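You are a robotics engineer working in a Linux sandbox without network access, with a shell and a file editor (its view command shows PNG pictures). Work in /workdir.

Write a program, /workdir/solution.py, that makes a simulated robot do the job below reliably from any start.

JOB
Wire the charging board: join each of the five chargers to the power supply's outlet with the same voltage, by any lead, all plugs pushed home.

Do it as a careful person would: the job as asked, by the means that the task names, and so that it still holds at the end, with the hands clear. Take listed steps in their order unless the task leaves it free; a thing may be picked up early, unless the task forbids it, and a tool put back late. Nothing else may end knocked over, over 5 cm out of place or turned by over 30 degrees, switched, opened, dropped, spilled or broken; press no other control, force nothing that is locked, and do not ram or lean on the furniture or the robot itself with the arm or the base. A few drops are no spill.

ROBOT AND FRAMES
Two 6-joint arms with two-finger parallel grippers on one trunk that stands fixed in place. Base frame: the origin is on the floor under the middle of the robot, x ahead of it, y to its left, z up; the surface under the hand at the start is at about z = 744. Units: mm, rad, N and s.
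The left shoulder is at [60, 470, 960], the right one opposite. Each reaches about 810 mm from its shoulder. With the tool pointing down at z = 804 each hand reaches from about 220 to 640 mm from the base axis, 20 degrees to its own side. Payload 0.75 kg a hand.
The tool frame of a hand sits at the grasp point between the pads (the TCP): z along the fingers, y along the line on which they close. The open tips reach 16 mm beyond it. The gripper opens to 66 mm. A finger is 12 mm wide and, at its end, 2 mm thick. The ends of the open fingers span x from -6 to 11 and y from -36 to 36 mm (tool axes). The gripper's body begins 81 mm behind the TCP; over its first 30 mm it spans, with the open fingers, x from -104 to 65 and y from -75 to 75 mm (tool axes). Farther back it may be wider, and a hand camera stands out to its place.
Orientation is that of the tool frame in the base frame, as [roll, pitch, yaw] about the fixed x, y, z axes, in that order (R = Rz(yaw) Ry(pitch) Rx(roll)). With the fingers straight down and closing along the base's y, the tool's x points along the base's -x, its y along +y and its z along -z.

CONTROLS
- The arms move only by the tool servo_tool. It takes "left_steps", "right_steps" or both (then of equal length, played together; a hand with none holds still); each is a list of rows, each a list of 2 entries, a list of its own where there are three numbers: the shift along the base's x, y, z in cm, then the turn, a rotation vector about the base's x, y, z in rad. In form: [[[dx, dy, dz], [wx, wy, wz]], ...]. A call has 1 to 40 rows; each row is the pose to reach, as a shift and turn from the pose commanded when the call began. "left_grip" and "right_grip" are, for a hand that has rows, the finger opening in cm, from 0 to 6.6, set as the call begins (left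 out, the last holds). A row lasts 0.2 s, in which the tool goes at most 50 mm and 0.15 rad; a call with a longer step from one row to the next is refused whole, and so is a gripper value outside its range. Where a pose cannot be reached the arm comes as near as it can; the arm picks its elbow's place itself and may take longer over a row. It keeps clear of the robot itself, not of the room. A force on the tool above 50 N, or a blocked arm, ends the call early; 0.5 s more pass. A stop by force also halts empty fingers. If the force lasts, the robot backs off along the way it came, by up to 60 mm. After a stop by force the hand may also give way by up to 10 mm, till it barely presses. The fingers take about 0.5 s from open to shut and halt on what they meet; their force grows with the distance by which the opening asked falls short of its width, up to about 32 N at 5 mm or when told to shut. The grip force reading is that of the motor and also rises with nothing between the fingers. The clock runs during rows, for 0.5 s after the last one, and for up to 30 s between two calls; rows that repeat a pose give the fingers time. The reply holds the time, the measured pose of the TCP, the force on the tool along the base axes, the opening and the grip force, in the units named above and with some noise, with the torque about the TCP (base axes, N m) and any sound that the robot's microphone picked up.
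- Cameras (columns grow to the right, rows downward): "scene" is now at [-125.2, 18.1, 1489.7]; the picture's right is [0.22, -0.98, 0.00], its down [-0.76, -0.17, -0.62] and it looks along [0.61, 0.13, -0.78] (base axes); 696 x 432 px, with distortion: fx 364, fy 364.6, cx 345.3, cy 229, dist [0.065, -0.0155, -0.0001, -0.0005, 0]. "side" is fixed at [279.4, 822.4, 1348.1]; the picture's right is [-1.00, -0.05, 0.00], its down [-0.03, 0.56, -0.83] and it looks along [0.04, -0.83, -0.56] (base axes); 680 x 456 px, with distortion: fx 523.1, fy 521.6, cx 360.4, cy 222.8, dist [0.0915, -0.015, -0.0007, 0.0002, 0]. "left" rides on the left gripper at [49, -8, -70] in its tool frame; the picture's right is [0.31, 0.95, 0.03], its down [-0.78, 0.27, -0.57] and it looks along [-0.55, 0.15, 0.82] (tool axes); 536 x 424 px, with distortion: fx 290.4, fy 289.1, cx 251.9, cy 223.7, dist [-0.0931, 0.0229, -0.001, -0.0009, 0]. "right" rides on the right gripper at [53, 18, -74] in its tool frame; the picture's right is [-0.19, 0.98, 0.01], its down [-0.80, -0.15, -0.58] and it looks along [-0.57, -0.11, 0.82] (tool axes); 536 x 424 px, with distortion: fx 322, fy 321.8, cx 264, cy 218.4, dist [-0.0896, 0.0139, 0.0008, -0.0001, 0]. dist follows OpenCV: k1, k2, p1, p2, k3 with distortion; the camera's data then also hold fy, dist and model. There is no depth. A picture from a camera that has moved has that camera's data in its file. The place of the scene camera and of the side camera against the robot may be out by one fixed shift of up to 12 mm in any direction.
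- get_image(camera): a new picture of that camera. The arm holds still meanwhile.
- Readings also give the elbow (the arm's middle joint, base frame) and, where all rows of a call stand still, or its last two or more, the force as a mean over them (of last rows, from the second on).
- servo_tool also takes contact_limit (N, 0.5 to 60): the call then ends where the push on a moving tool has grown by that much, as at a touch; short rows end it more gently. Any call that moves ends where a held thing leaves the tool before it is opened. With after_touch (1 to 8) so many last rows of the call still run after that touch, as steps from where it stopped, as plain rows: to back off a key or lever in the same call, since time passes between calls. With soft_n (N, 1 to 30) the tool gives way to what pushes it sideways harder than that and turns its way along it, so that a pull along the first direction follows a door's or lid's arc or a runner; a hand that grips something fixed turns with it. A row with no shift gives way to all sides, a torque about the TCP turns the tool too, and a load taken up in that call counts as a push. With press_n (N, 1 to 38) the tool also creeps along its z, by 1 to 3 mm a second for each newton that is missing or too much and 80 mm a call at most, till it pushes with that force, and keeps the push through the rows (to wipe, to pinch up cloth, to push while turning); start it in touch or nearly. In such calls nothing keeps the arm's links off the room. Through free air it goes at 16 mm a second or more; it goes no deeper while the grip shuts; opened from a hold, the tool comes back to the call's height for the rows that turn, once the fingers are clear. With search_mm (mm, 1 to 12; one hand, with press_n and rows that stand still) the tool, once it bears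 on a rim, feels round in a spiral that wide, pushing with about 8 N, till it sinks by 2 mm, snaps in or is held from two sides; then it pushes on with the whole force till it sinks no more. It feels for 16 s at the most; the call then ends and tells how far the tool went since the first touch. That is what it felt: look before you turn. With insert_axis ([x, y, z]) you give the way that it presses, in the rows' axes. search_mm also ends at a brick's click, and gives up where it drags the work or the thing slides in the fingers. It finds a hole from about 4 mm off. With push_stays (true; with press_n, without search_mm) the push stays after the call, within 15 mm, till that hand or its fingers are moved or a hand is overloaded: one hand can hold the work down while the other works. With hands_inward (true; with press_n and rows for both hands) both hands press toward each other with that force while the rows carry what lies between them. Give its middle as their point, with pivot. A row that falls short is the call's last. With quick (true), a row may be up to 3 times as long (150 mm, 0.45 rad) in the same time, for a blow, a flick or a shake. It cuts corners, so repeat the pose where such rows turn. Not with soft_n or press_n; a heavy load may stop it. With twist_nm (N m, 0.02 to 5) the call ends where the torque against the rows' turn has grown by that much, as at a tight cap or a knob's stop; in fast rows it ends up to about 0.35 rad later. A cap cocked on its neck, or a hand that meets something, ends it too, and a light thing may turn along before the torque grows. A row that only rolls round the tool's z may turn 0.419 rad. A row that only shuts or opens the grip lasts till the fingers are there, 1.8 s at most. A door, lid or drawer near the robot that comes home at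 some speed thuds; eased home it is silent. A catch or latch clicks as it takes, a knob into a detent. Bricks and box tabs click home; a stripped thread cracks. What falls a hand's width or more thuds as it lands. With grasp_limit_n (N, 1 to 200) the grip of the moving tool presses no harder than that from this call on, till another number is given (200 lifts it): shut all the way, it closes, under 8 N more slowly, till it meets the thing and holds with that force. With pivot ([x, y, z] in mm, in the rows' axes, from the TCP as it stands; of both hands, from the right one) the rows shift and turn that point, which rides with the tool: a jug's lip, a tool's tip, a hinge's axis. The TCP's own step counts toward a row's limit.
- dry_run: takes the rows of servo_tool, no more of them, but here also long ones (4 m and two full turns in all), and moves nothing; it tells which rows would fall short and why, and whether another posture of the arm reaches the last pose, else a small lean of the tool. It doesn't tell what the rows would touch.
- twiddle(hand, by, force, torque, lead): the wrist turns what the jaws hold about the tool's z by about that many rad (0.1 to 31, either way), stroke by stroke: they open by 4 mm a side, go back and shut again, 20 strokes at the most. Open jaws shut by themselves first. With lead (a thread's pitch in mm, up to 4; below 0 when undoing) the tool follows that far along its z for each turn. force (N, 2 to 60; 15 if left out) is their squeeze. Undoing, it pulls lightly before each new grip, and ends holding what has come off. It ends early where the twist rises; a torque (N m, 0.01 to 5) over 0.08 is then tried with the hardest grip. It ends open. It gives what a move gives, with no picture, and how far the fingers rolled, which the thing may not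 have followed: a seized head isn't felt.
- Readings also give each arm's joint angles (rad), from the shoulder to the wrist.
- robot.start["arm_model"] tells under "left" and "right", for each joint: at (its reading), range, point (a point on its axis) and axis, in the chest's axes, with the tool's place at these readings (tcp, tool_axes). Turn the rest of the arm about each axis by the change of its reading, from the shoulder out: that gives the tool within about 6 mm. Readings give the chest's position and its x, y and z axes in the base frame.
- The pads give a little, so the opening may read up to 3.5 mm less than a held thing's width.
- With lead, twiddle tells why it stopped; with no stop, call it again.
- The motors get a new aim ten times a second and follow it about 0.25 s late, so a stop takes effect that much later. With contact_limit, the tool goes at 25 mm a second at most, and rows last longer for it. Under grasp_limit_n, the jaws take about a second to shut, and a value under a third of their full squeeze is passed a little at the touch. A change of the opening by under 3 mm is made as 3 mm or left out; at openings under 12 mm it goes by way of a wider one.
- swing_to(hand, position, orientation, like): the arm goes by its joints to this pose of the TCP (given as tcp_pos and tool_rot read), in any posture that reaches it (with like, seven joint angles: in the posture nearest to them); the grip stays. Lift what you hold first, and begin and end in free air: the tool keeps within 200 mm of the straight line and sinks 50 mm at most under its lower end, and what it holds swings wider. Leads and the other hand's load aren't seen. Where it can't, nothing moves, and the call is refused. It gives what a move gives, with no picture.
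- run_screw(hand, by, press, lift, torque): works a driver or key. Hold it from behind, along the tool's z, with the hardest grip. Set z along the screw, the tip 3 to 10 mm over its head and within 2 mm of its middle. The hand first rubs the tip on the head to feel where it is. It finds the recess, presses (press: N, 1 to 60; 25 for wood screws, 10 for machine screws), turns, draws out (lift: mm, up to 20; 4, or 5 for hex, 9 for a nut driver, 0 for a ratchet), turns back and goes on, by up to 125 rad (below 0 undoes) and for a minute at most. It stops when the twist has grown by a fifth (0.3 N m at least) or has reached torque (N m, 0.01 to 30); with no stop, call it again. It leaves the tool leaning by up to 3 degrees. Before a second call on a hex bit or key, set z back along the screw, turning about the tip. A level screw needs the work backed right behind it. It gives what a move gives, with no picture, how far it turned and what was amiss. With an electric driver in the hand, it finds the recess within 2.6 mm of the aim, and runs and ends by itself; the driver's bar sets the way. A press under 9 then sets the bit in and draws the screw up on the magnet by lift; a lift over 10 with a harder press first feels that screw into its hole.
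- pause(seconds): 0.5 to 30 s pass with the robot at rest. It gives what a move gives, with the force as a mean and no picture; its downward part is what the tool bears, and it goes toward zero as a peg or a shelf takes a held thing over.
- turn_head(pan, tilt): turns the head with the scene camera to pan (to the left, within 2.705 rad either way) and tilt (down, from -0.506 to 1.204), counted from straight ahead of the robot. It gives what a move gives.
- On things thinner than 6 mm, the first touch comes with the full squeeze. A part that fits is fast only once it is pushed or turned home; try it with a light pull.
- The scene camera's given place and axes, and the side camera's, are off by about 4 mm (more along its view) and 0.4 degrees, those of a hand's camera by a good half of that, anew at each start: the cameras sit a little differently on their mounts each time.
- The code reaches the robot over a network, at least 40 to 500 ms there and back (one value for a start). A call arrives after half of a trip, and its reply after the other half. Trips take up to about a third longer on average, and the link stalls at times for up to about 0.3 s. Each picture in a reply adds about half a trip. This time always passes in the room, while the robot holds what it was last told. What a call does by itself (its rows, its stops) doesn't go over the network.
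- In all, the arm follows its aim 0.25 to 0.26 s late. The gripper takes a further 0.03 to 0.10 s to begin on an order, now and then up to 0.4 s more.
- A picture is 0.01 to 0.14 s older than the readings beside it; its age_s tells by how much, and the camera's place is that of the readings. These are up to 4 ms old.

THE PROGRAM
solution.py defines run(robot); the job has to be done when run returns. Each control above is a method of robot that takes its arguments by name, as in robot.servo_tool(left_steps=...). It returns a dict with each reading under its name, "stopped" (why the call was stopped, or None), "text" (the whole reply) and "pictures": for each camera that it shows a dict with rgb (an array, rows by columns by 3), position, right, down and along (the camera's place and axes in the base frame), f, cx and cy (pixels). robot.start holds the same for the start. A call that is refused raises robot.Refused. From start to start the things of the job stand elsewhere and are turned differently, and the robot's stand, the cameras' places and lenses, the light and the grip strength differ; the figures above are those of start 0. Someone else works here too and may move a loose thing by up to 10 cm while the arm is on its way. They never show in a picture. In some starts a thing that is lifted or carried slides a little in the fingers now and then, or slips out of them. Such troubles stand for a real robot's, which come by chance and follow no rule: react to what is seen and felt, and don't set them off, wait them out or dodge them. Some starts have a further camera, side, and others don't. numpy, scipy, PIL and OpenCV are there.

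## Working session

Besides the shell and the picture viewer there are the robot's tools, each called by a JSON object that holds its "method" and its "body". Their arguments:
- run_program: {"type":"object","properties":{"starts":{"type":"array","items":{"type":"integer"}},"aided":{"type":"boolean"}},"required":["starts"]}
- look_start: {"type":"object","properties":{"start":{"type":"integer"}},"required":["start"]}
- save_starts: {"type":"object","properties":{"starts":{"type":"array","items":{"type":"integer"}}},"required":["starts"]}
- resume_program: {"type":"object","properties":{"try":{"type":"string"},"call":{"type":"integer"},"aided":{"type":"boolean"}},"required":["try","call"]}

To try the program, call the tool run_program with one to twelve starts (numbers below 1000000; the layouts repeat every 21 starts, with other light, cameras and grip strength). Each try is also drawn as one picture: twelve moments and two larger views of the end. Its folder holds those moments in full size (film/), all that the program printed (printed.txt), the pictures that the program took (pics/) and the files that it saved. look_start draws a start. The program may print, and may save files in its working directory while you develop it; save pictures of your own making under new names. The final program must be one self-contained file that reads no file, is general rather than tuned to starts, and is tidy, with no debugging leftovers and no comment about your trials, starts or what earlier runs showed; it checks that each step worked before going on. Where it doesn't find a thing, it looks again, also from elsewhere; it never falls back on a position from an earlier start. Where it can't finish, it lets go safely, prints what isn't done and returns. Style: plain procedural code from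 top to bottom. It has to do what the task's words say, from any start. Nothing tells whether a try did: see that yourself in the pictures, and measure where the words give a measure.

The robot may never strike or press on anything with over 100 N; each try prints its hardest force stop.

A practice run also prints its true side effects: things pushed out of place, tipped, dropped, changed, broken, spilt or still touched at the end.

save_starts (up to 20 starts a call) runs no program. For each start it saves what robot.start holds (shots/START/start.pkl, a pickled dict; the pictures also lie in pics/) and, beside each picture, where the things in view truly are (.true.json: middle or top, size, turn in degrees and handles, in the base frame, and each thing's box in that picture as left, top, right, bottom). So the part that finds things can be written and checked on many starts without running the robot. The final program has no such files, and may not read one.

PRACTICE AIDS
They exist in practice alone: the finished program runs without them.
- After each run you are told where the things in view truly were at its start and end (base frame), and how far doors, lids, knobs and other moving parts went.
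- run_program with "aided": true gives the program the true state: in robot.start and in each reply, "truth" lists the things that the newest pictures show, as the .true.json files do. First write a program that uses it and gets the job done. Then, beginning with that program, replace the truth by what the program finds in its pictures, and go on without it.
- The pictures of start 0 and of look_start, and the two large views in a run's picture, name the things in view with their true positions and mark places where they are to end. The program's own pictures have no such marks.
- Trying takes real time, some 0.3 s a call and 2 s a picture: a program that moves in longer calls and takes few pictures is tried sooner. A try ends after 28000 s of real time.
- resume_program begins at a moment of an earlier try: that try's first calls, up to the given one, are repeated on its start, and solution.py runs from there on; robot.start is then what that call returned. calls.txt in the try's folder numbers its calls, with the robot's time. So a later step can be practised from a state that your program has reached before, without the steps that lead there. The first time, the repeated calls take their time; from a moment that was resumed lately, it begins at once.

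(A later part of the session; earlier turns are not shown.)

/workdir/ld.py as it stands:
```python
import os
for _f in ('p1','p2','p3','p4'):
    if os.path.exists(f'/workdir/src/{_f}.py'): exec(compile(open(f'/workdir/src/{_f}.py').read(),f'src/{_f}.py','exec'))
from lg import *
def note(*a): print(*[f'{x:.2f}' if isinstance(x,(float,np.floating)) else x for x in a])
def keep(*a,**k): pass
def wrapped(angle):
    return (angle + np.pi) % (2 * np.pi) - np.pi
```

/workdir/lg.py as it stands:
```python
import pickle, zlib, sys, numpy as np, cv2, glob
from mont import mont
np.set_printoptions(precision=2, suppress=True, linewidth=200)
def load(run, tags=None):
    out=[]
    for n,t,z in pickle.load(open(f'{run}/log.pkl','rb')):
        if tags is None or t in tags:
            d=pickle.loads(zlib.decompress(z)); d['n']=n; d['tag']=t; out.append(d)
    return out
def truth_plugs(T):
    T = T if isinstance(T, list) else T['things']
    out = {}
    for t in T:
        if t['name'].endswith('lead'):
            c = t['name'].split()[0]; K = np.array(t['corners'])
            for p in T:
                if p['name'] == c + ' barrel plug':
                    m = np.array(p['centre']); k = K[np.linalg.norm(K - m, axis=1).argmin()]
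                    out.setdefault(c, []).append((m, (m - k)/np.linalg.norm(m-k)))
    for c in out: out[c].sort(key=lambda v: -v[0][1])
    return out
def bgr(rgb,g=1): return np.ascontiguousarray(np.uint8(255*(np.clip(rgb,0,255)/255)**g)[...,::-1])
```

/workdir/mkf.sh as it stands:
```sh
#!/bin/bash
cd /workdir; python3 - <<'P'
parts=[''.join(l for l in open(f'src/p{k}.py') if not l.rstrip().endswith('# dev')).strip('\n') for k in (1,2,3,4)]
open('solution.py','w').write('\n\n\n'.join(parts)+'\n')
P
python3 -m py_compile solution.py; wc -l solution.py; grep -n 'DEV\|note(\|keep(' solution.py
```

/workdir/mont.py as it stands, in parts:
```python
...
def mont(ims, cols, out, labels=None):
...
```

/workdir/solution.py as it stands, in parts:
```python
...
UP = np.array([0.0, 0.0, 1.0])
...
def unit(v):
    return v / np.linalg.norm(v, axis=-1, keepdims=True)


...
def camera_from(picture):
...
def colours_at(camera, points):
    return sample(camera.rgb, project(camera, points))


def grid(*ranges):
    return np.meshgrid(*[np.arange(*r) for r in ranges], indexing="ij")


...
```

View /workdir/v/m.png

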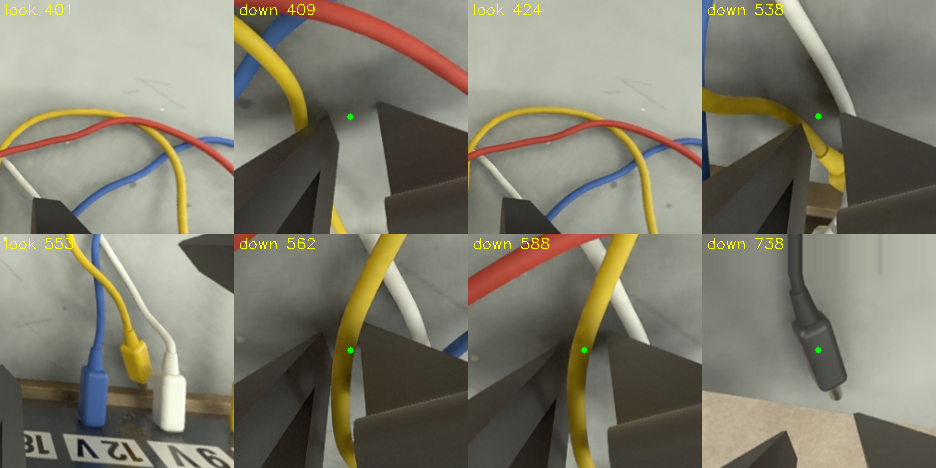

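```bash
cd /workdir && ./mkf.sh; awk 'length>100' solution.py | head; python3 -m pyflakes solution.py 2>&1 | head -5; python3 - <<'P'
import ast,re
s=open('/workdir/solution.py').read(); t=ast.parse(s)
names=[n.name for n in t.body if isinstance(n,ast.FunctionDef)]+[x.id for n in t.body if isinstance(n,ast.Assign) for g in n.targets for x in ast.walk(g) if isinstance(x,ast.Name)]
print('unused',[n for n in names if len(re.findall(r'\b'+n+r'\b',s))<2], 'open(' in s, 'truth' in s)
P
cp solution.py final_036.py
```

```text
1551 solution.py
python3.13: No module named pyflakes
unused ['run'] False False
```

{"method": "run_program", "body": {"starts": [150,151,152,153,154,155]}}

```text
start 150: the program ran to its end; ended at 928 s after 504 calls; force stops 0; side effects: none; picture: runs/036_start150/film.png
truly, at the start (base frame, mm): black lead middle [347.0, -74.0, 753.0]; black barrel plug middle [266.0, 102.0, 755.0], turned 160.0 degrees; black barrel plug middle [431.0, -248.0, 754.0], turned -75.0 degrees; red lead middle [305.0, 60.0, 751.0]; red barrel plug middle [284.0, 279.0, 754.0], turned -141.0 degrees; red barrel plug middle [316.0, -159.0, 754.0], turned 24.0 degrees; white lead middle [341.0, -24.0, 751.0]; white barrel plug middle [348.0, 196.0, 754.0], turned -140.0 degrees; white barrel plug middle [334.0, -243.0, 754.0], turned 5.0 degrees; blue lead middle [447.0, -47.0, 751.0]; blue barrel plug middle [390.0, 165.0, 754.0], turned -122.0 degrees; blue barrel plug middle [504.0, -259.0, 754.0], turned 16.0 degrees; yellow lead middle [402.0, 65.0, 752.0]; yellow barrel plug middle [416.0, 278.0, 754.0], turned -6.0 degrees; yellow barrel plug middle [417.0, -135.0, 754.0], turned 9.0 degrees; insert box middle [340.0, -324.0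, 769.0], turned -41.0 degrees
truly, at the end (base frame, mm): black lead middle [445.0, -113.0, 765.0]; black barrel plug middle [513.0, -11.0, 784.0], turned 90.0 degrees; black barrel plug middle [528.0, -272.0, 783.0], turned -116.0 degrees; red lead middle [435.0, 106.0, 772.0]; red barrel plug middle [496.0, 276.0, 783.0], turned -115.0 degrees; red barrel plug middle [510.0, 27.0, 783.0], turned 97.0 degrees; white lead middle [407.0, 63.0, 766.0]; white barrel plug middle [501.0, 187.0, 783.0], turned 141.0 degrees; white barrel plug middle [515.0, -48.0, 783.0], turned 106.0 degrees; blue lead middle [426.0, -81.0, 772.0]; blue barrel plug middle [509.0, 65.0, 783.0], turned 133.0 degrees; blue barrel plug middle [524.0, -197.0, 783.0], turned 100.0 degrees; yellow lead middle [414.0, -8.0, 762.0]; yellow barrel plug middle [507.0, 103.0, 783.0], turned 173.0 degrees; yellow barrel plug middle [520.0, -122.0, 783.0], turned 172.0 degrees; lock cylinder middle [355.0, 474.0, 773.0], turned -87.0 degrees

start 151: the program ran to its end; ended at 844 s after 461 calls; force stops 0; side effects: none; picture: runs/036_start151/film.png
truly, at the start (base frame, mm): black lead middle [293.0, 57.0, 742.0]; black barrel plug middle [262.0, 265.0, 745.0], turned 166.0 degrees; black barrel plug middle [283.0, -157.0, 745.0], turned -121.0 degrees; red lead middle [335.0, 107.0, 742.0]; red barrel plug middle [359.0, 311.0, 745.0], turned 129.0 degrees; red barrel plug middle [355.0, -102.0, 745.0], turned -46.0 degrees; white lead middle [412.0, 3.0, 742.0]; white barrel plug middle [368.0, 214.0, 745.0], turned 167.0 degrees; white barrel plug middle [405.0, -205.0, 745.0], turned -39.0 degrees; blue lead middle [453.0, 146.0, 742.0]; blue barrel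 plug middle [421.0, 358.0, 745.0], turned 67.0 degrees; blue barrel plug middle [495.0, -69.0, 745.0], turned 71.0 degrees; yellow lead middle [436.0, 58.0, 743.0]; yellow barrel plug middle [407.0, 270.0, 745.0], turned -167.0 degrees; yellow barrel plug middle [467.0, -152.0, 745.0], turned -172.0 degrees; insert box middle [327.0, -298.0, 762.0], turned -72.0 degrees
truly, at the end (base frame, mm): black lead middle [431.0, -79.0, 756.0]; black barrel plug middle [511.0, 56.0, 773.0], turned 96.0 degrees; black barrel plug middle [538.0, -206.0, 774.0], turned -11.0 degrees; red lead middle [398.0, 203.0, 757.0]; red barrel plug middle [481.0, 340.0, 773.0], turned -86.0 degrees; red barrel plug middle [507.0, 92.0, 773.0], turned -88.0 degrees; white lead middle [409.0, 44.0, 754.0]; white barrel plug middle [499.0, 165.0, 773.0], turned -149.0 degrees; white barrel plug middle [523.0, -57.0, 773.0], turned 138.0 degrees; blue lead middle [403.0, 132.0, 753.0]; blue barrel plug middle [490.0, 251.0, 773.0], turned 131.0 degrees; blue barrel plug middle [515.0, 19.0, 773.0], turned -85.0 degrees; yellow lead middle [426.0, -9.0, 755.0]; yellow barrel plug middle [503.0, 129.0, 773.0], turned -121.0 degrees; yellow barrel plug middle [530.0, -132.0, 773.0], turned 97.0 degrees; left case latch middle [594.0, -507.0, 966.0], turned to 85.0 degrees (shut 0.0, open 85.0)
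truly, parts that move: left case latch turns from 0 (shut) to 85 (open) degrees: 85 at the start, 85 to 85 on the way, 85 at the end

start 152: the program ran to its end; ended at 876 s after 469 calls; force stops 0; side effects: none; picture: runs/036_start152/film.png
truly, at the start (base frame, mm): black lead middle [313.0, 19.0, 738.0]; black barrel plug middle [298.0, 238.0, 741.0], turned -172.0 degrees; black barrel plug middle [328.0, -201.0, 741.0], turned 9.0 degrees; red lead middle [333.0, 172.0, 738.0]; red barrel plug middle [246.0, 371.0, 741.0], turned 22.0 degrees; red barrel plug middle [371.0, -36.0, 741.0], turned -38.0 degrees; white lead middle [463.0, -34.0, 738.0]; white barrel plug middle [382.0, 170.0, 741.0], turned 53.0 degrees; white barrel plug middle [554.0, -234.0, 741.0], turned 33.0 degrees; blue lead middle [474.0, 117.0, 738.0]; blue barrel plug middle [421.0, 318.0, 741.0], turned 134.0 degrees; blue barrel plug middle [397.0, -52.0, 741.0], turned -151.0 degrees; yellow lead middle [502.0, 83.0, 738.0]; yellow barrel plug middle [471.0, 290.0, 741.0], turned 95.0 degrees; yellow barrel plug middle [475.0, -125.0, 741.0], turned -83.0 degrees; insert box middle [368.0, -261.0, 756.0], turned -72.0 degrees
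truly, at the end (base frame, mm): black lead middle [450.0, -67.0, 752.0]; black barrel plug middle [530.0, 74.0, 770.0], turned 97.0 degrees; black barrel plug middle [561.0, -186.0, 770.0], turned 86.0 degrees; red lead middle [414.0, 218.0, 754.0]; red barrel plug middle [495.0, 359.0, 770.0], turned -87.0 degrees; red barrel plug middle [525.0, 112.0, 770.0], turned -88.0 degrees; white lead middle [429.0, 58.0, 750.0]; white barrel plug middle [516.0, 188.0, 770.0], turned 140.0 degrees; white barrel plug middle [543.0, -38.0, 770.0], turned -84.0 degrees; blue lead middle [420.0, 139.0, 750.0]; blue barrel plug middle [506.0, 270.0, 770.0], turned -142.0 degrees; blue barrel plug middle [534.0, 36.0, 770.0], turned 98.0 degrees; yellow lead middle [443.0, 8.0, 752.0]; yellow barrel plug middle [521.0, 150.0, 770.0], turned 163.0 degrees; yellow barrel plug middle [552.0, -112.0, 770.0], turned 48.0 degrees; lock cylinder middle [342.0, 548.0, 759.0], turned -83.0 degrees

start 153: the program ran to its end; ended at 1138 s after 530 calls; force stops 0; side effects: none; picture: runs/036_start153/film.png
truly, at the start (base frame, mm): black lead middle [253.0, -85.0, 739.0]; black barrel plug middle [335.0, 103.0, 742.0], turned 105.0 degrees; black barrel plug middle [225.0, -299.0, 742.0], turned -36.0 degrees; red lead middle [408.0, -104.0, 740.0]; red barrel plug middle [361.0, 84.0, 743.0], turned 146.0 degrees; red barrel plug middle [420.0, -312.0, 742.0], turned -150.0 degrees; white lead middle [350.0, -222.0, 739.0]; white barrel plug middle [344.0, -10.0, 742.0], turned 140.0 degrees; white barrel plug middle [297.0, -410.0, 742.0], turned -86.0 degrees; blue lead middle [393.0, -239.0, 739.0]; blue barrel plug middle [378.0, -21.0, 744.0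], turned -164.0 degrees; blue barrel plug middle [416.0, -457.0, 742.0], turned -163.0 degrees; yellow lead middle [405.0, -165.0, 740.0]; yellow barrel plug middle [461.0, 43.0, 742.0], turned 120.0 degrees; yellow barrel plug middle [375.0, -381.0, 742.0], turned -82.0 degrees; insert box middle [331.0, -538.0, 758.0], turned -105.0 degrees
truly, at the end (base frame, mm): black lead middle [362.0, -331.0, 752.0]; black barrel plug middle [470.0, -212.0, 771.0], turned 94.0 degrees; black barrel plug middle [443.0, -473.0, 771.0], turned -96.0 degrees; red lead middle [395.0, -53.0, 751.0]; red barrel plug middle [499.0, 74.0, 771.0], turned -129.0 degrees; red barrel plug middle [474.0, -175.0, 771.0], turned -169.0 degrees; white lead middle [377.0, -126.0, 753.0]; white barrel plug middle [490.0, -16.0, 771.0], turned -103.0 degrees; white barrel plug middle [466.0, -250.0, 771.0], turned -138.0 degrees; blue lead middle [372.0, -204.0, 753.0]; blue barrel plug middle [482.0, -100.0, 771.0], turned 79.0 degrees; blue barrel plug middle [458.0, -324.0, 771.0], turned 85.0 degrees; yellow lead middle [386.0, -239.0, 759.0]; yellow barrel plug middle [478.0, -138.0, 771.0], turned -89.0 degrees; yellow barrel plug middle [451.0, -399.0, 771.0], turned -93.0 degrees; insert box middle [331.0, -538.0, 758.0], turned -105.0 degrees

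start 154: the program ran to its end; ended at 878 s after 483 calls; force stops 0; side effects: none; picture: runs/036_start154/film.png
truly, at the start (base frame, mm): black lead middle [329.0, 81.0, 750.0]; black barrel plug middle [289.0, 296.0, 753.0], turned 145.0 degrees; black barrel plug middle [325.0, -137.0, 753.0], turned -64.0 degrees; red lead middle [412.0, 88.0, 749.0]; red barrel plug middle [412.0, 308.0, 753.0], turned -122.0 degrees; red barrel plug middle [407.0, -133.0, 753.0], turned 70.0 degrees; white lead middle [371.0, -20.0, 749.0]; white barrel plug middle [381.0, 200.0, 753.0], turned 162.0 degrees; white barrel plug middle [363.0, -240.0, 753.0], turned -31.0 degrees; blue lead middle [440.0, -35.0, 749.0]; blue barrel plug middle [425.0, 183.0, 753.0], turned 159.0 degrees; blue barrel plug middle [413.0, -246.0, 753.0], turned -38.0 degrees; yellow lead middle [465.0, 38.0, 750.0]; yellow barrel plug middle [444.0, 256.0, 753.0], turned 148.0 degrees; yellow barrel plug middle [483.0, -179.0, 753.0], turned -98.0 degrees; insert box middle [345.0, -343.0, 768.0], turned -84.0 degrees
truly, at the end (base frame, mm): black lead middle [433.0, -129.0, 765.0]; black barrel plug middle [521.0, 9.0, 782.0], turned 93.0 degrees; black barrel plug middle [536.0, -252.0, 782.0], turned -164.0 degrees; red lead middle [413.0, 168.0, 764.0]; red barrel plug middle [505.0, 297.0, 782.0], turned -128.0 degrees; red barrel plug middle [519.0, 49.0, 783.0], turned 92.0 degrees; white lead middle [416.0, 82.0, 765.0]; white barrel plug middle [510.0, 208.0, 782.0], turned -154.0 degrees; white barrel plug middle [524.0, -32.0, 782.0], turned -88.0 degrees; blue lead middle [429.0, -49.0, 765.0]; blue barrel plug middle [517.0, 87.0, 782.0],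 turned -175.0 degrees; blue barrel plug middle [532.0, -177.0, 783.0], turned 16.0 degrees; yellow lead middle [421.0, 1.0, 761.0]; yellow barrel plug middle [515.0, 127.0, 782.0], turned -166.0 degrees; yellow barrel plug middle [528.0, -102.0, 782.0], turned -173.0 degrees; left case latch middle [554.0, -599.0, 959.0], turned to 85.0 degrees (shut 0.0, open 85.0)
truly, parts that move: left case latch turns from 0 (shut) to 85 (open) degrees: 85 at the start, 85 to 85 on the way, 85 at the end

start 155: the program ran to its end; ended at 956 s after 511 calls; force stops 0; side effects: none; picture: runs/036_start155/film.png
truly, at the start (base frame, mm): black lead middle [357.0, -134.0, 742.0]; black barrel plug middle [318.0, 82.0, 745.0], turned -164.0 degrees; black barrel plug middle [397.0, -350.0, 745.0], turned 21.0 degrees; red lead middle [345.0, -22.0, 744.0]; red barrel plug middle [396.0, 174.0, 745.0], turned 36.0 degrees; red barrel plug middle [354.0, -231.0, 745.0], turned 18.0 degrees; white lead middle [403.0, -108.0, 742.0]; white barrel plug middle [361.0, 107.0, 745.0], turned -98.0 degrees; white barrel plug middle [423.0, -326.0, 745.0], turned 63.0 degrees; blue lead middle [443.0, 36.0, 742.0]; blue barrel plug middle [382.0, 237.0, 745.0], turned 76.0 degrees; blue barrel plug middle [450.0, -182.0, 745.0], turned -36.0 degrees; yellow lead middle [483.0, -53.0, 742.0]; yellow barrel plug middle [475.0, 161.0, 745.0], turned 19.0 degrees; yellow barrel plug middle [548.0, -256.0, 745.0], turned 53.0 degrees; insert box middle [361.0, -410.0, 762.0], turned -100.0 degrees
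truly, at the end (base frame, mm): black lead middle [453.0, -201.0, 756.0]; black barrel plug middle [535.0, -62.0, 774.0], turned -84.0 degrees; black barrel plug middle [561.0, -322.0, 774.0], turned -104.0 degrees; red lead middle [483.0, 30.0, 762.0]; red barrel plug middle [515.0, 135.0, 774.0], turned -96.0 degrees; red barrel plug middle [539.0, -100.0, 774.0], turned 106.0 degrees; white lead middle [433.0, -70.0, 755.0]; white barrel plug middle [524.0, 52.0, 774.0], turned 100.0 degrees; white barrel plug middle [546.0, -173.0, 774.0], turned 162.0 degrees; blue lead middle [424.0, 89.0, 754.0]; blue barrel plug middle [506.0, 225.0, 774.0], turned -150.0 degrees; blue barrel plug middle [531.0, -25.0, 774.0], turned -81.0 degrees; yellow lead middle [446.0, -125.0, 754.0]; yellow barrel plug middle [527.0, 14.0, 773.0], turned 100.0 degrees; yellow barrel plug middle [554.0, -248.0, 774.0], turned -107.0 degrees; insert box middle [369.0, -509.0, 762.0], turned -82.0 degrees
```

```bash
cd /workdir && tee -a tally.txt <<'E' | python3 jd.py
150 513 -11 784 528 -272 783 496 276 783 510 27 783 501 187 783 515 -48 783 509 65 783 524 -197 783 507 103 783 520 -122 783
151 511 56 773 538 -206 774 481 340 773 507 92 773 499 165 773 523 -57 773 490 251 773 515 19 773 503 129 773 530 -132 773
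152 530 74 770 561 -186 770 495 359 770 525 112 770 516 188 770 543 -38 770 506 270 770 534 36 770 521 150 770 552 -112 770
153 470 -212 771 443 -473 771 499 74 771 474 -175 771 490 -16 771 466 -250 771 482 -100 771 458 -324 771 478 -138 771 451 -399 771
154 521 9 782 536 -252 782 505 297 782 519 49 783 510 208 782 524 -32 782 517 87 782 532 -177 783 515 127 782 528 -102 782
155 535 -62 774 561 -322 774 515 135 774 539 -100 774 524 52 774 546 -173 774 506 225 774 531 -25 774 527 14 773 554 -248 774
E
```

```text
150 pairs True out 0.7 z-range 1 OK
151 pairs True out 0.3 z-range 1 OK
152 pairs True out 0.3 z-range 0 OK
153 pairs True out 0.5 z-range 0 OK
154 pairs True out 0.4 z-range 1 OK
155 pairs True out 0.2 z-range 1 OK
```

{"method": "run_program", "body": {"starts": [156,157,158,159,160,161]}}

```text
start 156: the program ran to its end; ended at 894 s after 513 calls; force stops 0; side effects: none; picture: runs/037_start156/film.png
truly, at the start (base frame, mm): black lead middle [265.0, -201.0, 748.0]; black barrel plug middle [254.0, 18.0, 752.0], turned -114.0 degrees; black barrel plug middle [249.0, -421.0, 752.0], turned -53.0 degrees; red lead middle [329.0, -37.0, 748.0]; red barrel plug middle [372.0, 164.0, 752.0], turned 115.0 degrees; red barrel plug middle [309.0, -244.0, 752.0], turned -83.0 degrees; white lead middle [396.0, -149.0, 750.0]; white barrel plug middle [357.0, 48.0, 752.0], turned 142.0 degrees; white barrel plug middle [324.0, -350.0, 752.0], turned -75.0 degrees; blue lead middle [417.0, -110.0, 748.0]; blue barrel plug middle [430.0, 110.0, 752.0], turned -127.0 degrees; blue barrel plug middle [398.0, -330.0, 752.0], turned 57.0 degrees; yellow lead middle [435.0, -255.0, 748.0]; yellow barrel plug middle [458.0, -38.0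, 752.0], turned 131.0 degrees; yellow barrel plug middle [397.0, -469.0, 752.0], turned -3.0 degrees; insert box middle [350.0, -479.0, 767.0], turned -91.0 degrees
truly, at the end (base frame, mm): black lead middle [383.0, -296.0, 763.0]; black barrel plug middle [491.0, -176.0, 782.0], turned 7.0 degrees; black barrel plug middle [468.0, -435.0, 782.0], turned 85.0 degrees; red lead middle [400.0, -88.0, 763.0]; red barrel plug middle [509.0, 24.0, 781.0], turned 91.0 degrees; red barrel plug middle [488.0, -215.0, 782.0], turned 67.0 degrees; white lead middle [454.0, -3.0, 760.0]; white barrel plug middle [517.0, 114.0, 782.0], turned 59.0 degrees; white barrel plug middle [495.0, -136.0, 782.0], turned -61.0 degrees; blue lead middle [420.0, -138.0, 764.0]; blue barrel plug middle [502.0, -56.0, 781.0], turned 85.0 degrees; blue barrel plug middle [481.0, -285.0, 782.0], turned 84.0 degrees; yellow lead middle [392.0, -221.0, 761.0]; yellow barrel plug middle [499.0, -96.0, 782.0], turned 102.0 degrees; yellow barrel plug middle [475.0, -360.0, 782.0], turned 85.0 degrees; insert box middle [350.0, -479.0, 767.0], turned -91.0 degrees

start 157: the program ran to its end; ended at 1007 s after 543 calls; force stops 0; side effects: none; picture: runs/037_start157/film.png
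truly, at the start (base frame, mm): black lead middle [296.0, -167.0, 734.0]; black barrel plug middle [296.0, 50.0, 737.0], turned 135.0 degrees; black barrel plug middle [309.0, -374.0, 737.0], turned -102.0 degrees; red lead middle [318.0, -32.0, 735.0]; red barrel plug middle [308.0, 186.0, 737.0], turned 105.0 degrees; red barrel plug middle [339.0, -246.0, 737.0], turned -65.0 degrees; white lead middle [334.0, -80.0, 737.0]; white barrel plug middle [388.0, 116.0, 737.0], turned 34.0 degrees; white barrel plug middle [403.0, -275.0, 737.0], turned 145.0 degrees; blue lead middle [456.0, -49.0, 737.0]; blue barrel plug middle [465.0, 169.0, 737.0], turned 29.0 degrees; blue barrel plug middle [512.0, -235.0, 737.0], turned -110.0 degrees; yellow lead middle [442.0, -152.0, 735.0]; yellow barrel plug middle [452.0, 67.0, 737.0], turned 121.0 degrees; yellow barrel plug middle [473.0, -366.0, 737.0], turned -177.0 degrees; insert box middle [473.0, -442.0, 752.0], turned -69.0 degrees
truly, at the end (base frame, mm): black lead middle [427.0, -258.0, 747.0]; black barrel plug middle [518.0, -127.0, 767.0], turned 21.0 degrees; black barrel plug middle [532.0, -386.0, 767.0], turned 94.0 degrees; red lead middle [410.0, 30.0, 750.0]; red barrel plug middle [501.0, 163.0, 767.0], turned 167.0 degrees; red barrel plug middle [515.0, -87.0, 767.0], turned 85.0 degrees; white lead middle [413.0, -49.0, 746.0]; white barrel plug middle [506.0, 73.0, 767.0], turned -147.0 degrees; white barrel plug middle [520.0, -167.0, 767.0], turned 159.0 degrees; blue lead middle [452.0, -110.0, 751.0]; blue barrel plug middle [511.0, -7.0, 767.0], turned -88.0 degrees; blue barrel plug middle [524.0, -237.0, 768.0], turned -4.0 degrees; yellow lead middle [455.0, -182.0, 747.0]; yellow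 barrel plug middle [513.0, -47.0, 767.0], turned 146.0 degrees; yellow barrel plug middle [528.0, -312.0, 767.0], turned 97.0 degrees; insert box middle [346.0, -552.0, 752.0], turned -88.0 degrees

start 158: the program ran to its end; ended at 1058 s after 546 calls; force stops 0; side effects: none; picture: runs/037_start158/film.png
truly, at the start (base frame, mm): black lead middle [273.0, 47.0, 738.0]; black barrel plug middle [251.0, 265.0, 742.0], turned 156.0 degrees; black barrel plug middle [316.0, -169.0, 742.0], turned -47.0 degrees; red lead middle [372.0, 65.0, 738.0]; red barrel plug middle [286.0, 256.0, 742.0], turned 134.0 degrees; red barrel plug middle [343.0, -133.0, 742.0], turned -55.0 degrees; white lead middle [377.0, 133.0, 738.0]; white barrel plug middle [363.0, 325.0, 742.0], turned 112.0 degrees; white barrel plug middle [391.0, -68.0, 742.0], turned -69.0 degrees; blue lead middle [410.0, 133.0, 738.0]; blue barrel plug middle [415.0, 345.0, 742.0], turned 114.0 degrees; blue barrel plug middle [455.0, -80.0, 742.0], turned -140.0 degrees; yellow lead middle [433.0, 126.0, 740.0]; yellow barrel plug middle [480.0, 312.0, 742.0], turned 117.0 degrees; yellow barrel plug middle [475.0, -74.0, 744.0], turned 148.0 degrees; insert box middle [443.0, -210.0, 758.0], turned -122.0 degrees
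truly, at the end (base frame, mm): black lead middle [445.0, -49.0, 753.0]; black barrel plug middle [526.0, 90.0, 771.0], turned 97.0 degrees; black barrel plug middle [555.0, -170.0, 771.0], turned 129.0 degrees; red lead middle [408.0, 243.0, 753.0]; red barrel plug middle [493.0, 377.0, 771.0], turned -85.0 degrees; red barrel plug middle [521.0, 129.0, 771.0], turned -176.0 degrees; white lead middle [418.0, 150.0, 751.0]; white barrel plug middle [503.0, 287.0, 771.0], turned -85.0 degrees; white barrel plug middle [530.0, 51.0, 771.0], turned 100.0 degrees; blue lead middle [430.0, 77.0, 752.0]; blue barrel plug middle [513.0, 207.0, 771.0], turned 178.0 degrees; blue barrel plug middle [538.0, -21.0, 771.0], turned 96.0 degrees; yellow lead middle [440.0, 29.0, 755.0]; yellow barrel plug middle [517.0, 168.0, 771.0], turned -160.0 degrees; yellow barrel plug middle [547.0, -95.0, 772.0], turned 54.0 degrees; lock cylinder middle [342.0, 566.0, 759.0], turned -84.0 degrees

start 159: the program ran to its end; ended at 1070 s after 570 calls; force stops 0; side effects: none; picture: runs/037_start159/film.png
truly, at the start (base frame, mm): black lead middle [242.0, -130.0, 733.0]; black barrel plug middle [293.0, 78.0, 738.0], turned 1.0 degrees; black barrel plug middle [285.0, -311.0, 738.0], turned 16.0 degrees; red lead middle [342.0, -28.0, 734.0]; red barrel plug middle [275.0, 164.0, 738.0], turned 140.0 degrees; red barrel plug middle [338.0, -241.0, 738.0], turned -45.0 degrees; white lead middle [413.0, -188.0, 736.0]; white barrel plug middle [425.0, 26.0, 738.0], turned 163.0 degrees; white barrel plug middle [423.0, -406.0, 738.0], turned -51.0 degrees; blue lead middle [392.0, -161.0, 734.0]; blue barrel plug middle [384.0, 53.0, 738.0],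 turned -167.0 degrees; blue barrel plug middle [362.0, -362.0, 738.0], turned -106.0 degrees; yellow lead middle [444.0, -110.0, 735.0]; yellow barrel plug middle [512.0, 92.0, 738.0], turned 15.0 degrees; yellow barrel plug middle [464.0, -311.0, 738.0], turned 17.0 degrees; insert box middle [367.0, -457.0, 753.0], turned -91.0 degrees
truly, at the end (base frame, mm): black lead middle [418.0, -45.0, 755.0]; black barrel plug middle [512.0, 74.0, 767.0], turned 123.0 degrees; black barrel plug middle [497.0, -165.0, 768.0], turned 90.0 degrees; red lead middle [450.0, 34.0, 758.0]; red barrel plug middle [518.0, 164.0, 768.0], turned -100.0 degrees; red barrel plug middle [502.0, -86.0, 767.0], turned 169.0 degrees; white lead middle [413.0, -149.0, 749.0]; white barrel plug middle [507.0, -6.0, 767.0], turned -95.0 degrees; white barrel plug middle [492.0, -235.0, 767.0], turned 170.0 degrees; blue lead middle [406.0, -195.0, 749.0]; blue barrel plug middle [504.0, -46.0, 767.0], turned -102.0 degrees; blue barrel plug middle [487.0, -310.0, 767.0], turned 102.0 degrees; yellow lead middle [414.0, -220.0, 755.0]; yellow barrel plug middle [499.0, -125.0, 768.0], turned -96.0 degrees; yellow barrel plug middle [483.0, -384.0, 768.0], turned 84.0 degrees; insert box middle [362.0, -532.0, 753.0], turned -93.0 degrees

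start 160: the program ran to its end; ended at 1558 s after 917 calls; force stops 0; side effects: none; picture: runs/037_start160/film.png
truly, at the start (base frame, mm): black lead middle [300.0, 34.0, 750.0]; black barrel plug middle [359.0, 235.0, 752.0], turned 134.0 degrees; black barrel plug middle [348.0, -158.0, 753.0], turned -60.0 degrees; red lead middle [328.0, -70.0, 749.0]; red barrel plug middle [352.0, 142.0, 752.0], turned -15.0 degrees; red barrel plug middle [282.0, -284.0, 752.0], turned 41.0 degrees; white lead middle [430.0, -168.0, 751.0]; white barrel plug middle [474.0, 40.0, 753.0], turned 69.0 degrees; white barrel plug middle [461.0, -376.0, 752.0], turned 85.0 degrees; blue lead middle [399.0, -31.0, 751.0]; blue barrel plug middle [419.0, 172.0, 753.0], turned 147.0 degrees; blue barrel plug middle [453.0, -234.0, 754.0], turned -71.0 degrees; yellow lead middle [434.0, -126.0, 750.0]; yellow barrel plug middle [423.0, 66.0, 752.0], turned -166.0 degrees; yellow barrel plug middle [373.0, -313.0, 753.0], turned 177.0 degrees; insert box middle [307.0, -372.0, 767.0], turned -109.0 degrees
truly, at the end (base frame, mm): black lead middle [415.0, -197.0, 766.0]; black barrel plug middle [519.0, -76.0, 781.0], turned -94.0 degrees; black barrel plug middle [500.0, -338.0, 781.0], turned 86.0 degrees; red lead middle [437.0, 82.0, 769.0]; red barrel plug middle [539.0, 210.0, 781.0], turned -143.0 degrees; red barrel plug middle [522.0, -39.0, 781.0], turned -93.0 degrees; white lead middle [421.0, -131.0, 762.0]; white barrel plug middle [524.0, -1.0, 781.0], turned -95.0 degrees; white barrel plug middle [505.0, -263.0, 781.0], turned 98.0 degrees; blue lead middle [430.0, -7.0, 763.0]; blue barrel plug middle [533.0, 121.0, 781.0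], turned -105.0 degrees; blue barrel plug middle [517.0, -113.0, 781.0], turned 76.0 degrees; yellow lead middle [421.0, -75.0, 763.0]; yellow barrel plug middle [527.0, 36.0, 781.0], turned 87.0 degrees; yellow barrel plug middle [511.0, -189.0, 781.0], turned 56.0 degrees; insert box middle [364.0, -554.0, 767.0], turned -99.0 degrees

start 161: the program ran to its end; ended at 1191 s after 570 calls; force stops 0; side effects: none; picture: runs/037_start161/film.png
truly, at the start (base frame, mm): black lead middle [250.0, -128.0, 740.0]; black barrel plug middle [274.0, 87.0, 743.0], turned -32.0 degrees; black barrel plug middle [234.0, -335.0, 743.0], turned -35.0 degrees; red lead middle [289.0, -184.0, 739.0]; red barrel plug middle [305.0, 35.0, 743.0], turned -119.0 degrees; red barrel plug middle [296.0, -403.0, 743.0], turned 40.0 degrees; white lead middle [399.0, -203.0, 742.0]; white barrel plug middle [464.0, -31.0, 743.0], turned 22.0 degrees; white barrel plug middle [462.0, -402.0, 743.0], turned -34.0 degrees; blue lead middle [336.0, -78.0, 739.0]; blue barrel plug middle [280.0, 133.0, 743.0], turned -59.0 degrees; blue barrel plug middle [359.0, -293.0, 743.0], turned 21.0 degrees; yellow lead middle [413.0, -96.0, 740.0]; yellow barrel plug middle [460.0, 118.0, 743.0], turned -157.0 degrees; yellow barrel plug middle [382.0, -307.0, 743.0], turned -84.0 degrees; insert box middle [359.0, -473.0, 756.0], turned -83.0 degrees
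truly, at the end (base frame, mm): black lead middle [383.0, -303.0, 755.0]; black barrel plug middle [485.0, -173.0, 772.0], turned 57.0 degrees; black barrel plug middle [462.0, -433.0, 772.0], turned 83.0 degrees; red lead middle [392.0, -83.0, 752.0]; red barrel plug middle [503.0, 25.0, 772.0], turned 90.0 degrees; red barrel plug middle [482.0, -211.0, 771.0], turned 176.0 degrees; white lead middle [387.0, -224.0, 751.0]; white barrel plug middle [492.0, -96.0, 771.0], turned 171.0 degrees; white barrel plug middle [469.0, -359.0, 772.0], turned 83.0 degrees; blue lead middle [420.0, -35.0, 755.0]; blue barrel plug middle [511.0, 114.0, 772.0], turned -113.0 degrees; blue barrel plug middle [489.0, -135.0, 772.0], turned 88.0 degrees; yellow lead middle [400.0, -134.0, 760.0]; yellow barrel plug middle [496.0, -58.0, 772.0], turned 85.0 degrees; yellow barrel plug middle [475.0, -284.0, 773.0], turned -8.0 degrees; insert box middle [359.0, -473.0, 756.0], turned -83.0 degrees
```

```bash
cd /workdir && tee -a tally.txt <<'E' | python3 jd.py
156 491 -176 782 468 -435 782 509 24 781 488 -215 782 517 114 782 495 -136 782 502 -56 781 481 -285 782 499 -96 782 475 -360 782
157 518 -127 767 532 -386 767 501 163 767 515 -87 767 506 73 767 520 -167 767 511 -7 767 524 -237 768 513 -47 767 528 -312 767
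158 526 90 771 555 -170 771 493 377 771 521 129 771 503 287 771 530 51 771 513 207 771 538 -21 771 517 168 771 547 -95 772
159 512 74 767 497 -165 768 518 164 768 502 -86 767 507 -6 767 492 -235 767 504 -46 767 487 -310 767 499 -125 768 483 -384 768
160 519 -76 781 500 -338 781 539 210 781 522 -39 781 524 -1 781 505 -263 781 533 121 781 517 -113 781 527 36 781 511 -189 781
161 485 -173 772 462 -433 772 503 25 772 482 -211 771 492 -96 771 469 -359 772 511 114 772 489 -135 772 496 -58 772 475 -284 773
E
cmp solution.py final_036.py && echo same; cat runs/03[67]_*/printed.txt | head
python3 - <<'P'
from ld import *
import json
# the final check pictures: each socket's label with the plug under it, left to right
rows=[]
for l in open('tally.txt'):
    w=l.split(); X=np.array(w[1:],float).reshape(-1,3); X=X[np.argsort(-X[:,1])]; run=glob.glob(f'runs/03[67]_start{w[0]}')[0]
    PP=sorted([p for p in glob.glob(run+'/pics/*.json') if 'scene' not in p and 'true' not in p],key=lambda p:int(os.path.basename(p).split('_')[0]))[-10:]
    a=unit((X[0]-X[-1])*[1,1,0]); n=np.array([a[1],-a[0],0]); row=[]
    for p,m in zip(PP,X):
        j=json.load(open(p)); j['rgb']=cv2.imread(p[:-4]+'png')[...,::-1].copy(); up,al=grid((42,-26,-.9),(28,-28,-.9))
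        row.append(cv2.copyMakeBorder(bgr(colours_at(camera_from(j),m+8*n+al[...,None]*a+up[...,None]*UP),.8),0,2,0,2,0))
    rows.append(cv2.copyMakeBorder(np.hstack(row),0,0,40,0,0))
mont(rows,2,'v/m.png',[l.split()[0] for l in open('tally.txt')])
P
```

```text
156 pairs True out 0.5 z-range 1 OK
157 pairs True out 0.3 z-range 1 OK
158 pairs True out 0.2 z-range 1 OK
159 pairs True out 0.4 z-range 1 OK
160 pairs True out 0.7 z-range 0 OK
161 pairs True out 0.4 z-range 2 OK
same
```

View /workdir/v/m.png

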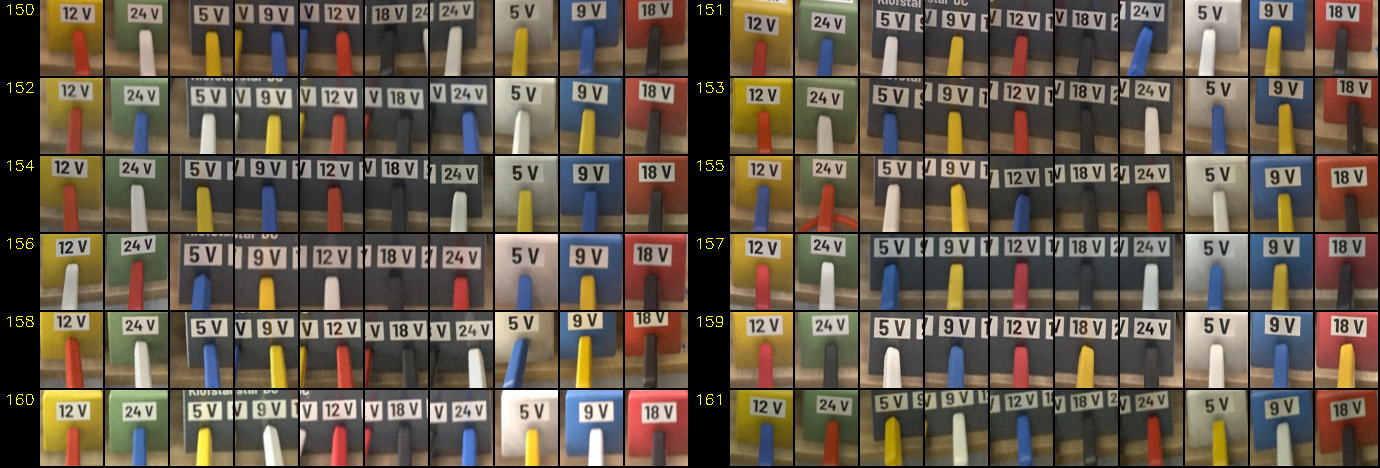

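```bash
cd /workdir && cmp solution.py final_036.py && echo same && wc -l solution.py && python3 -m py_compile solution.py && echo compiles && grep -nE "open\(|np\.load|imread|pickle|truth|imwrite" solution.py | head
```

```text
same
1551 solution.py
compiles
```

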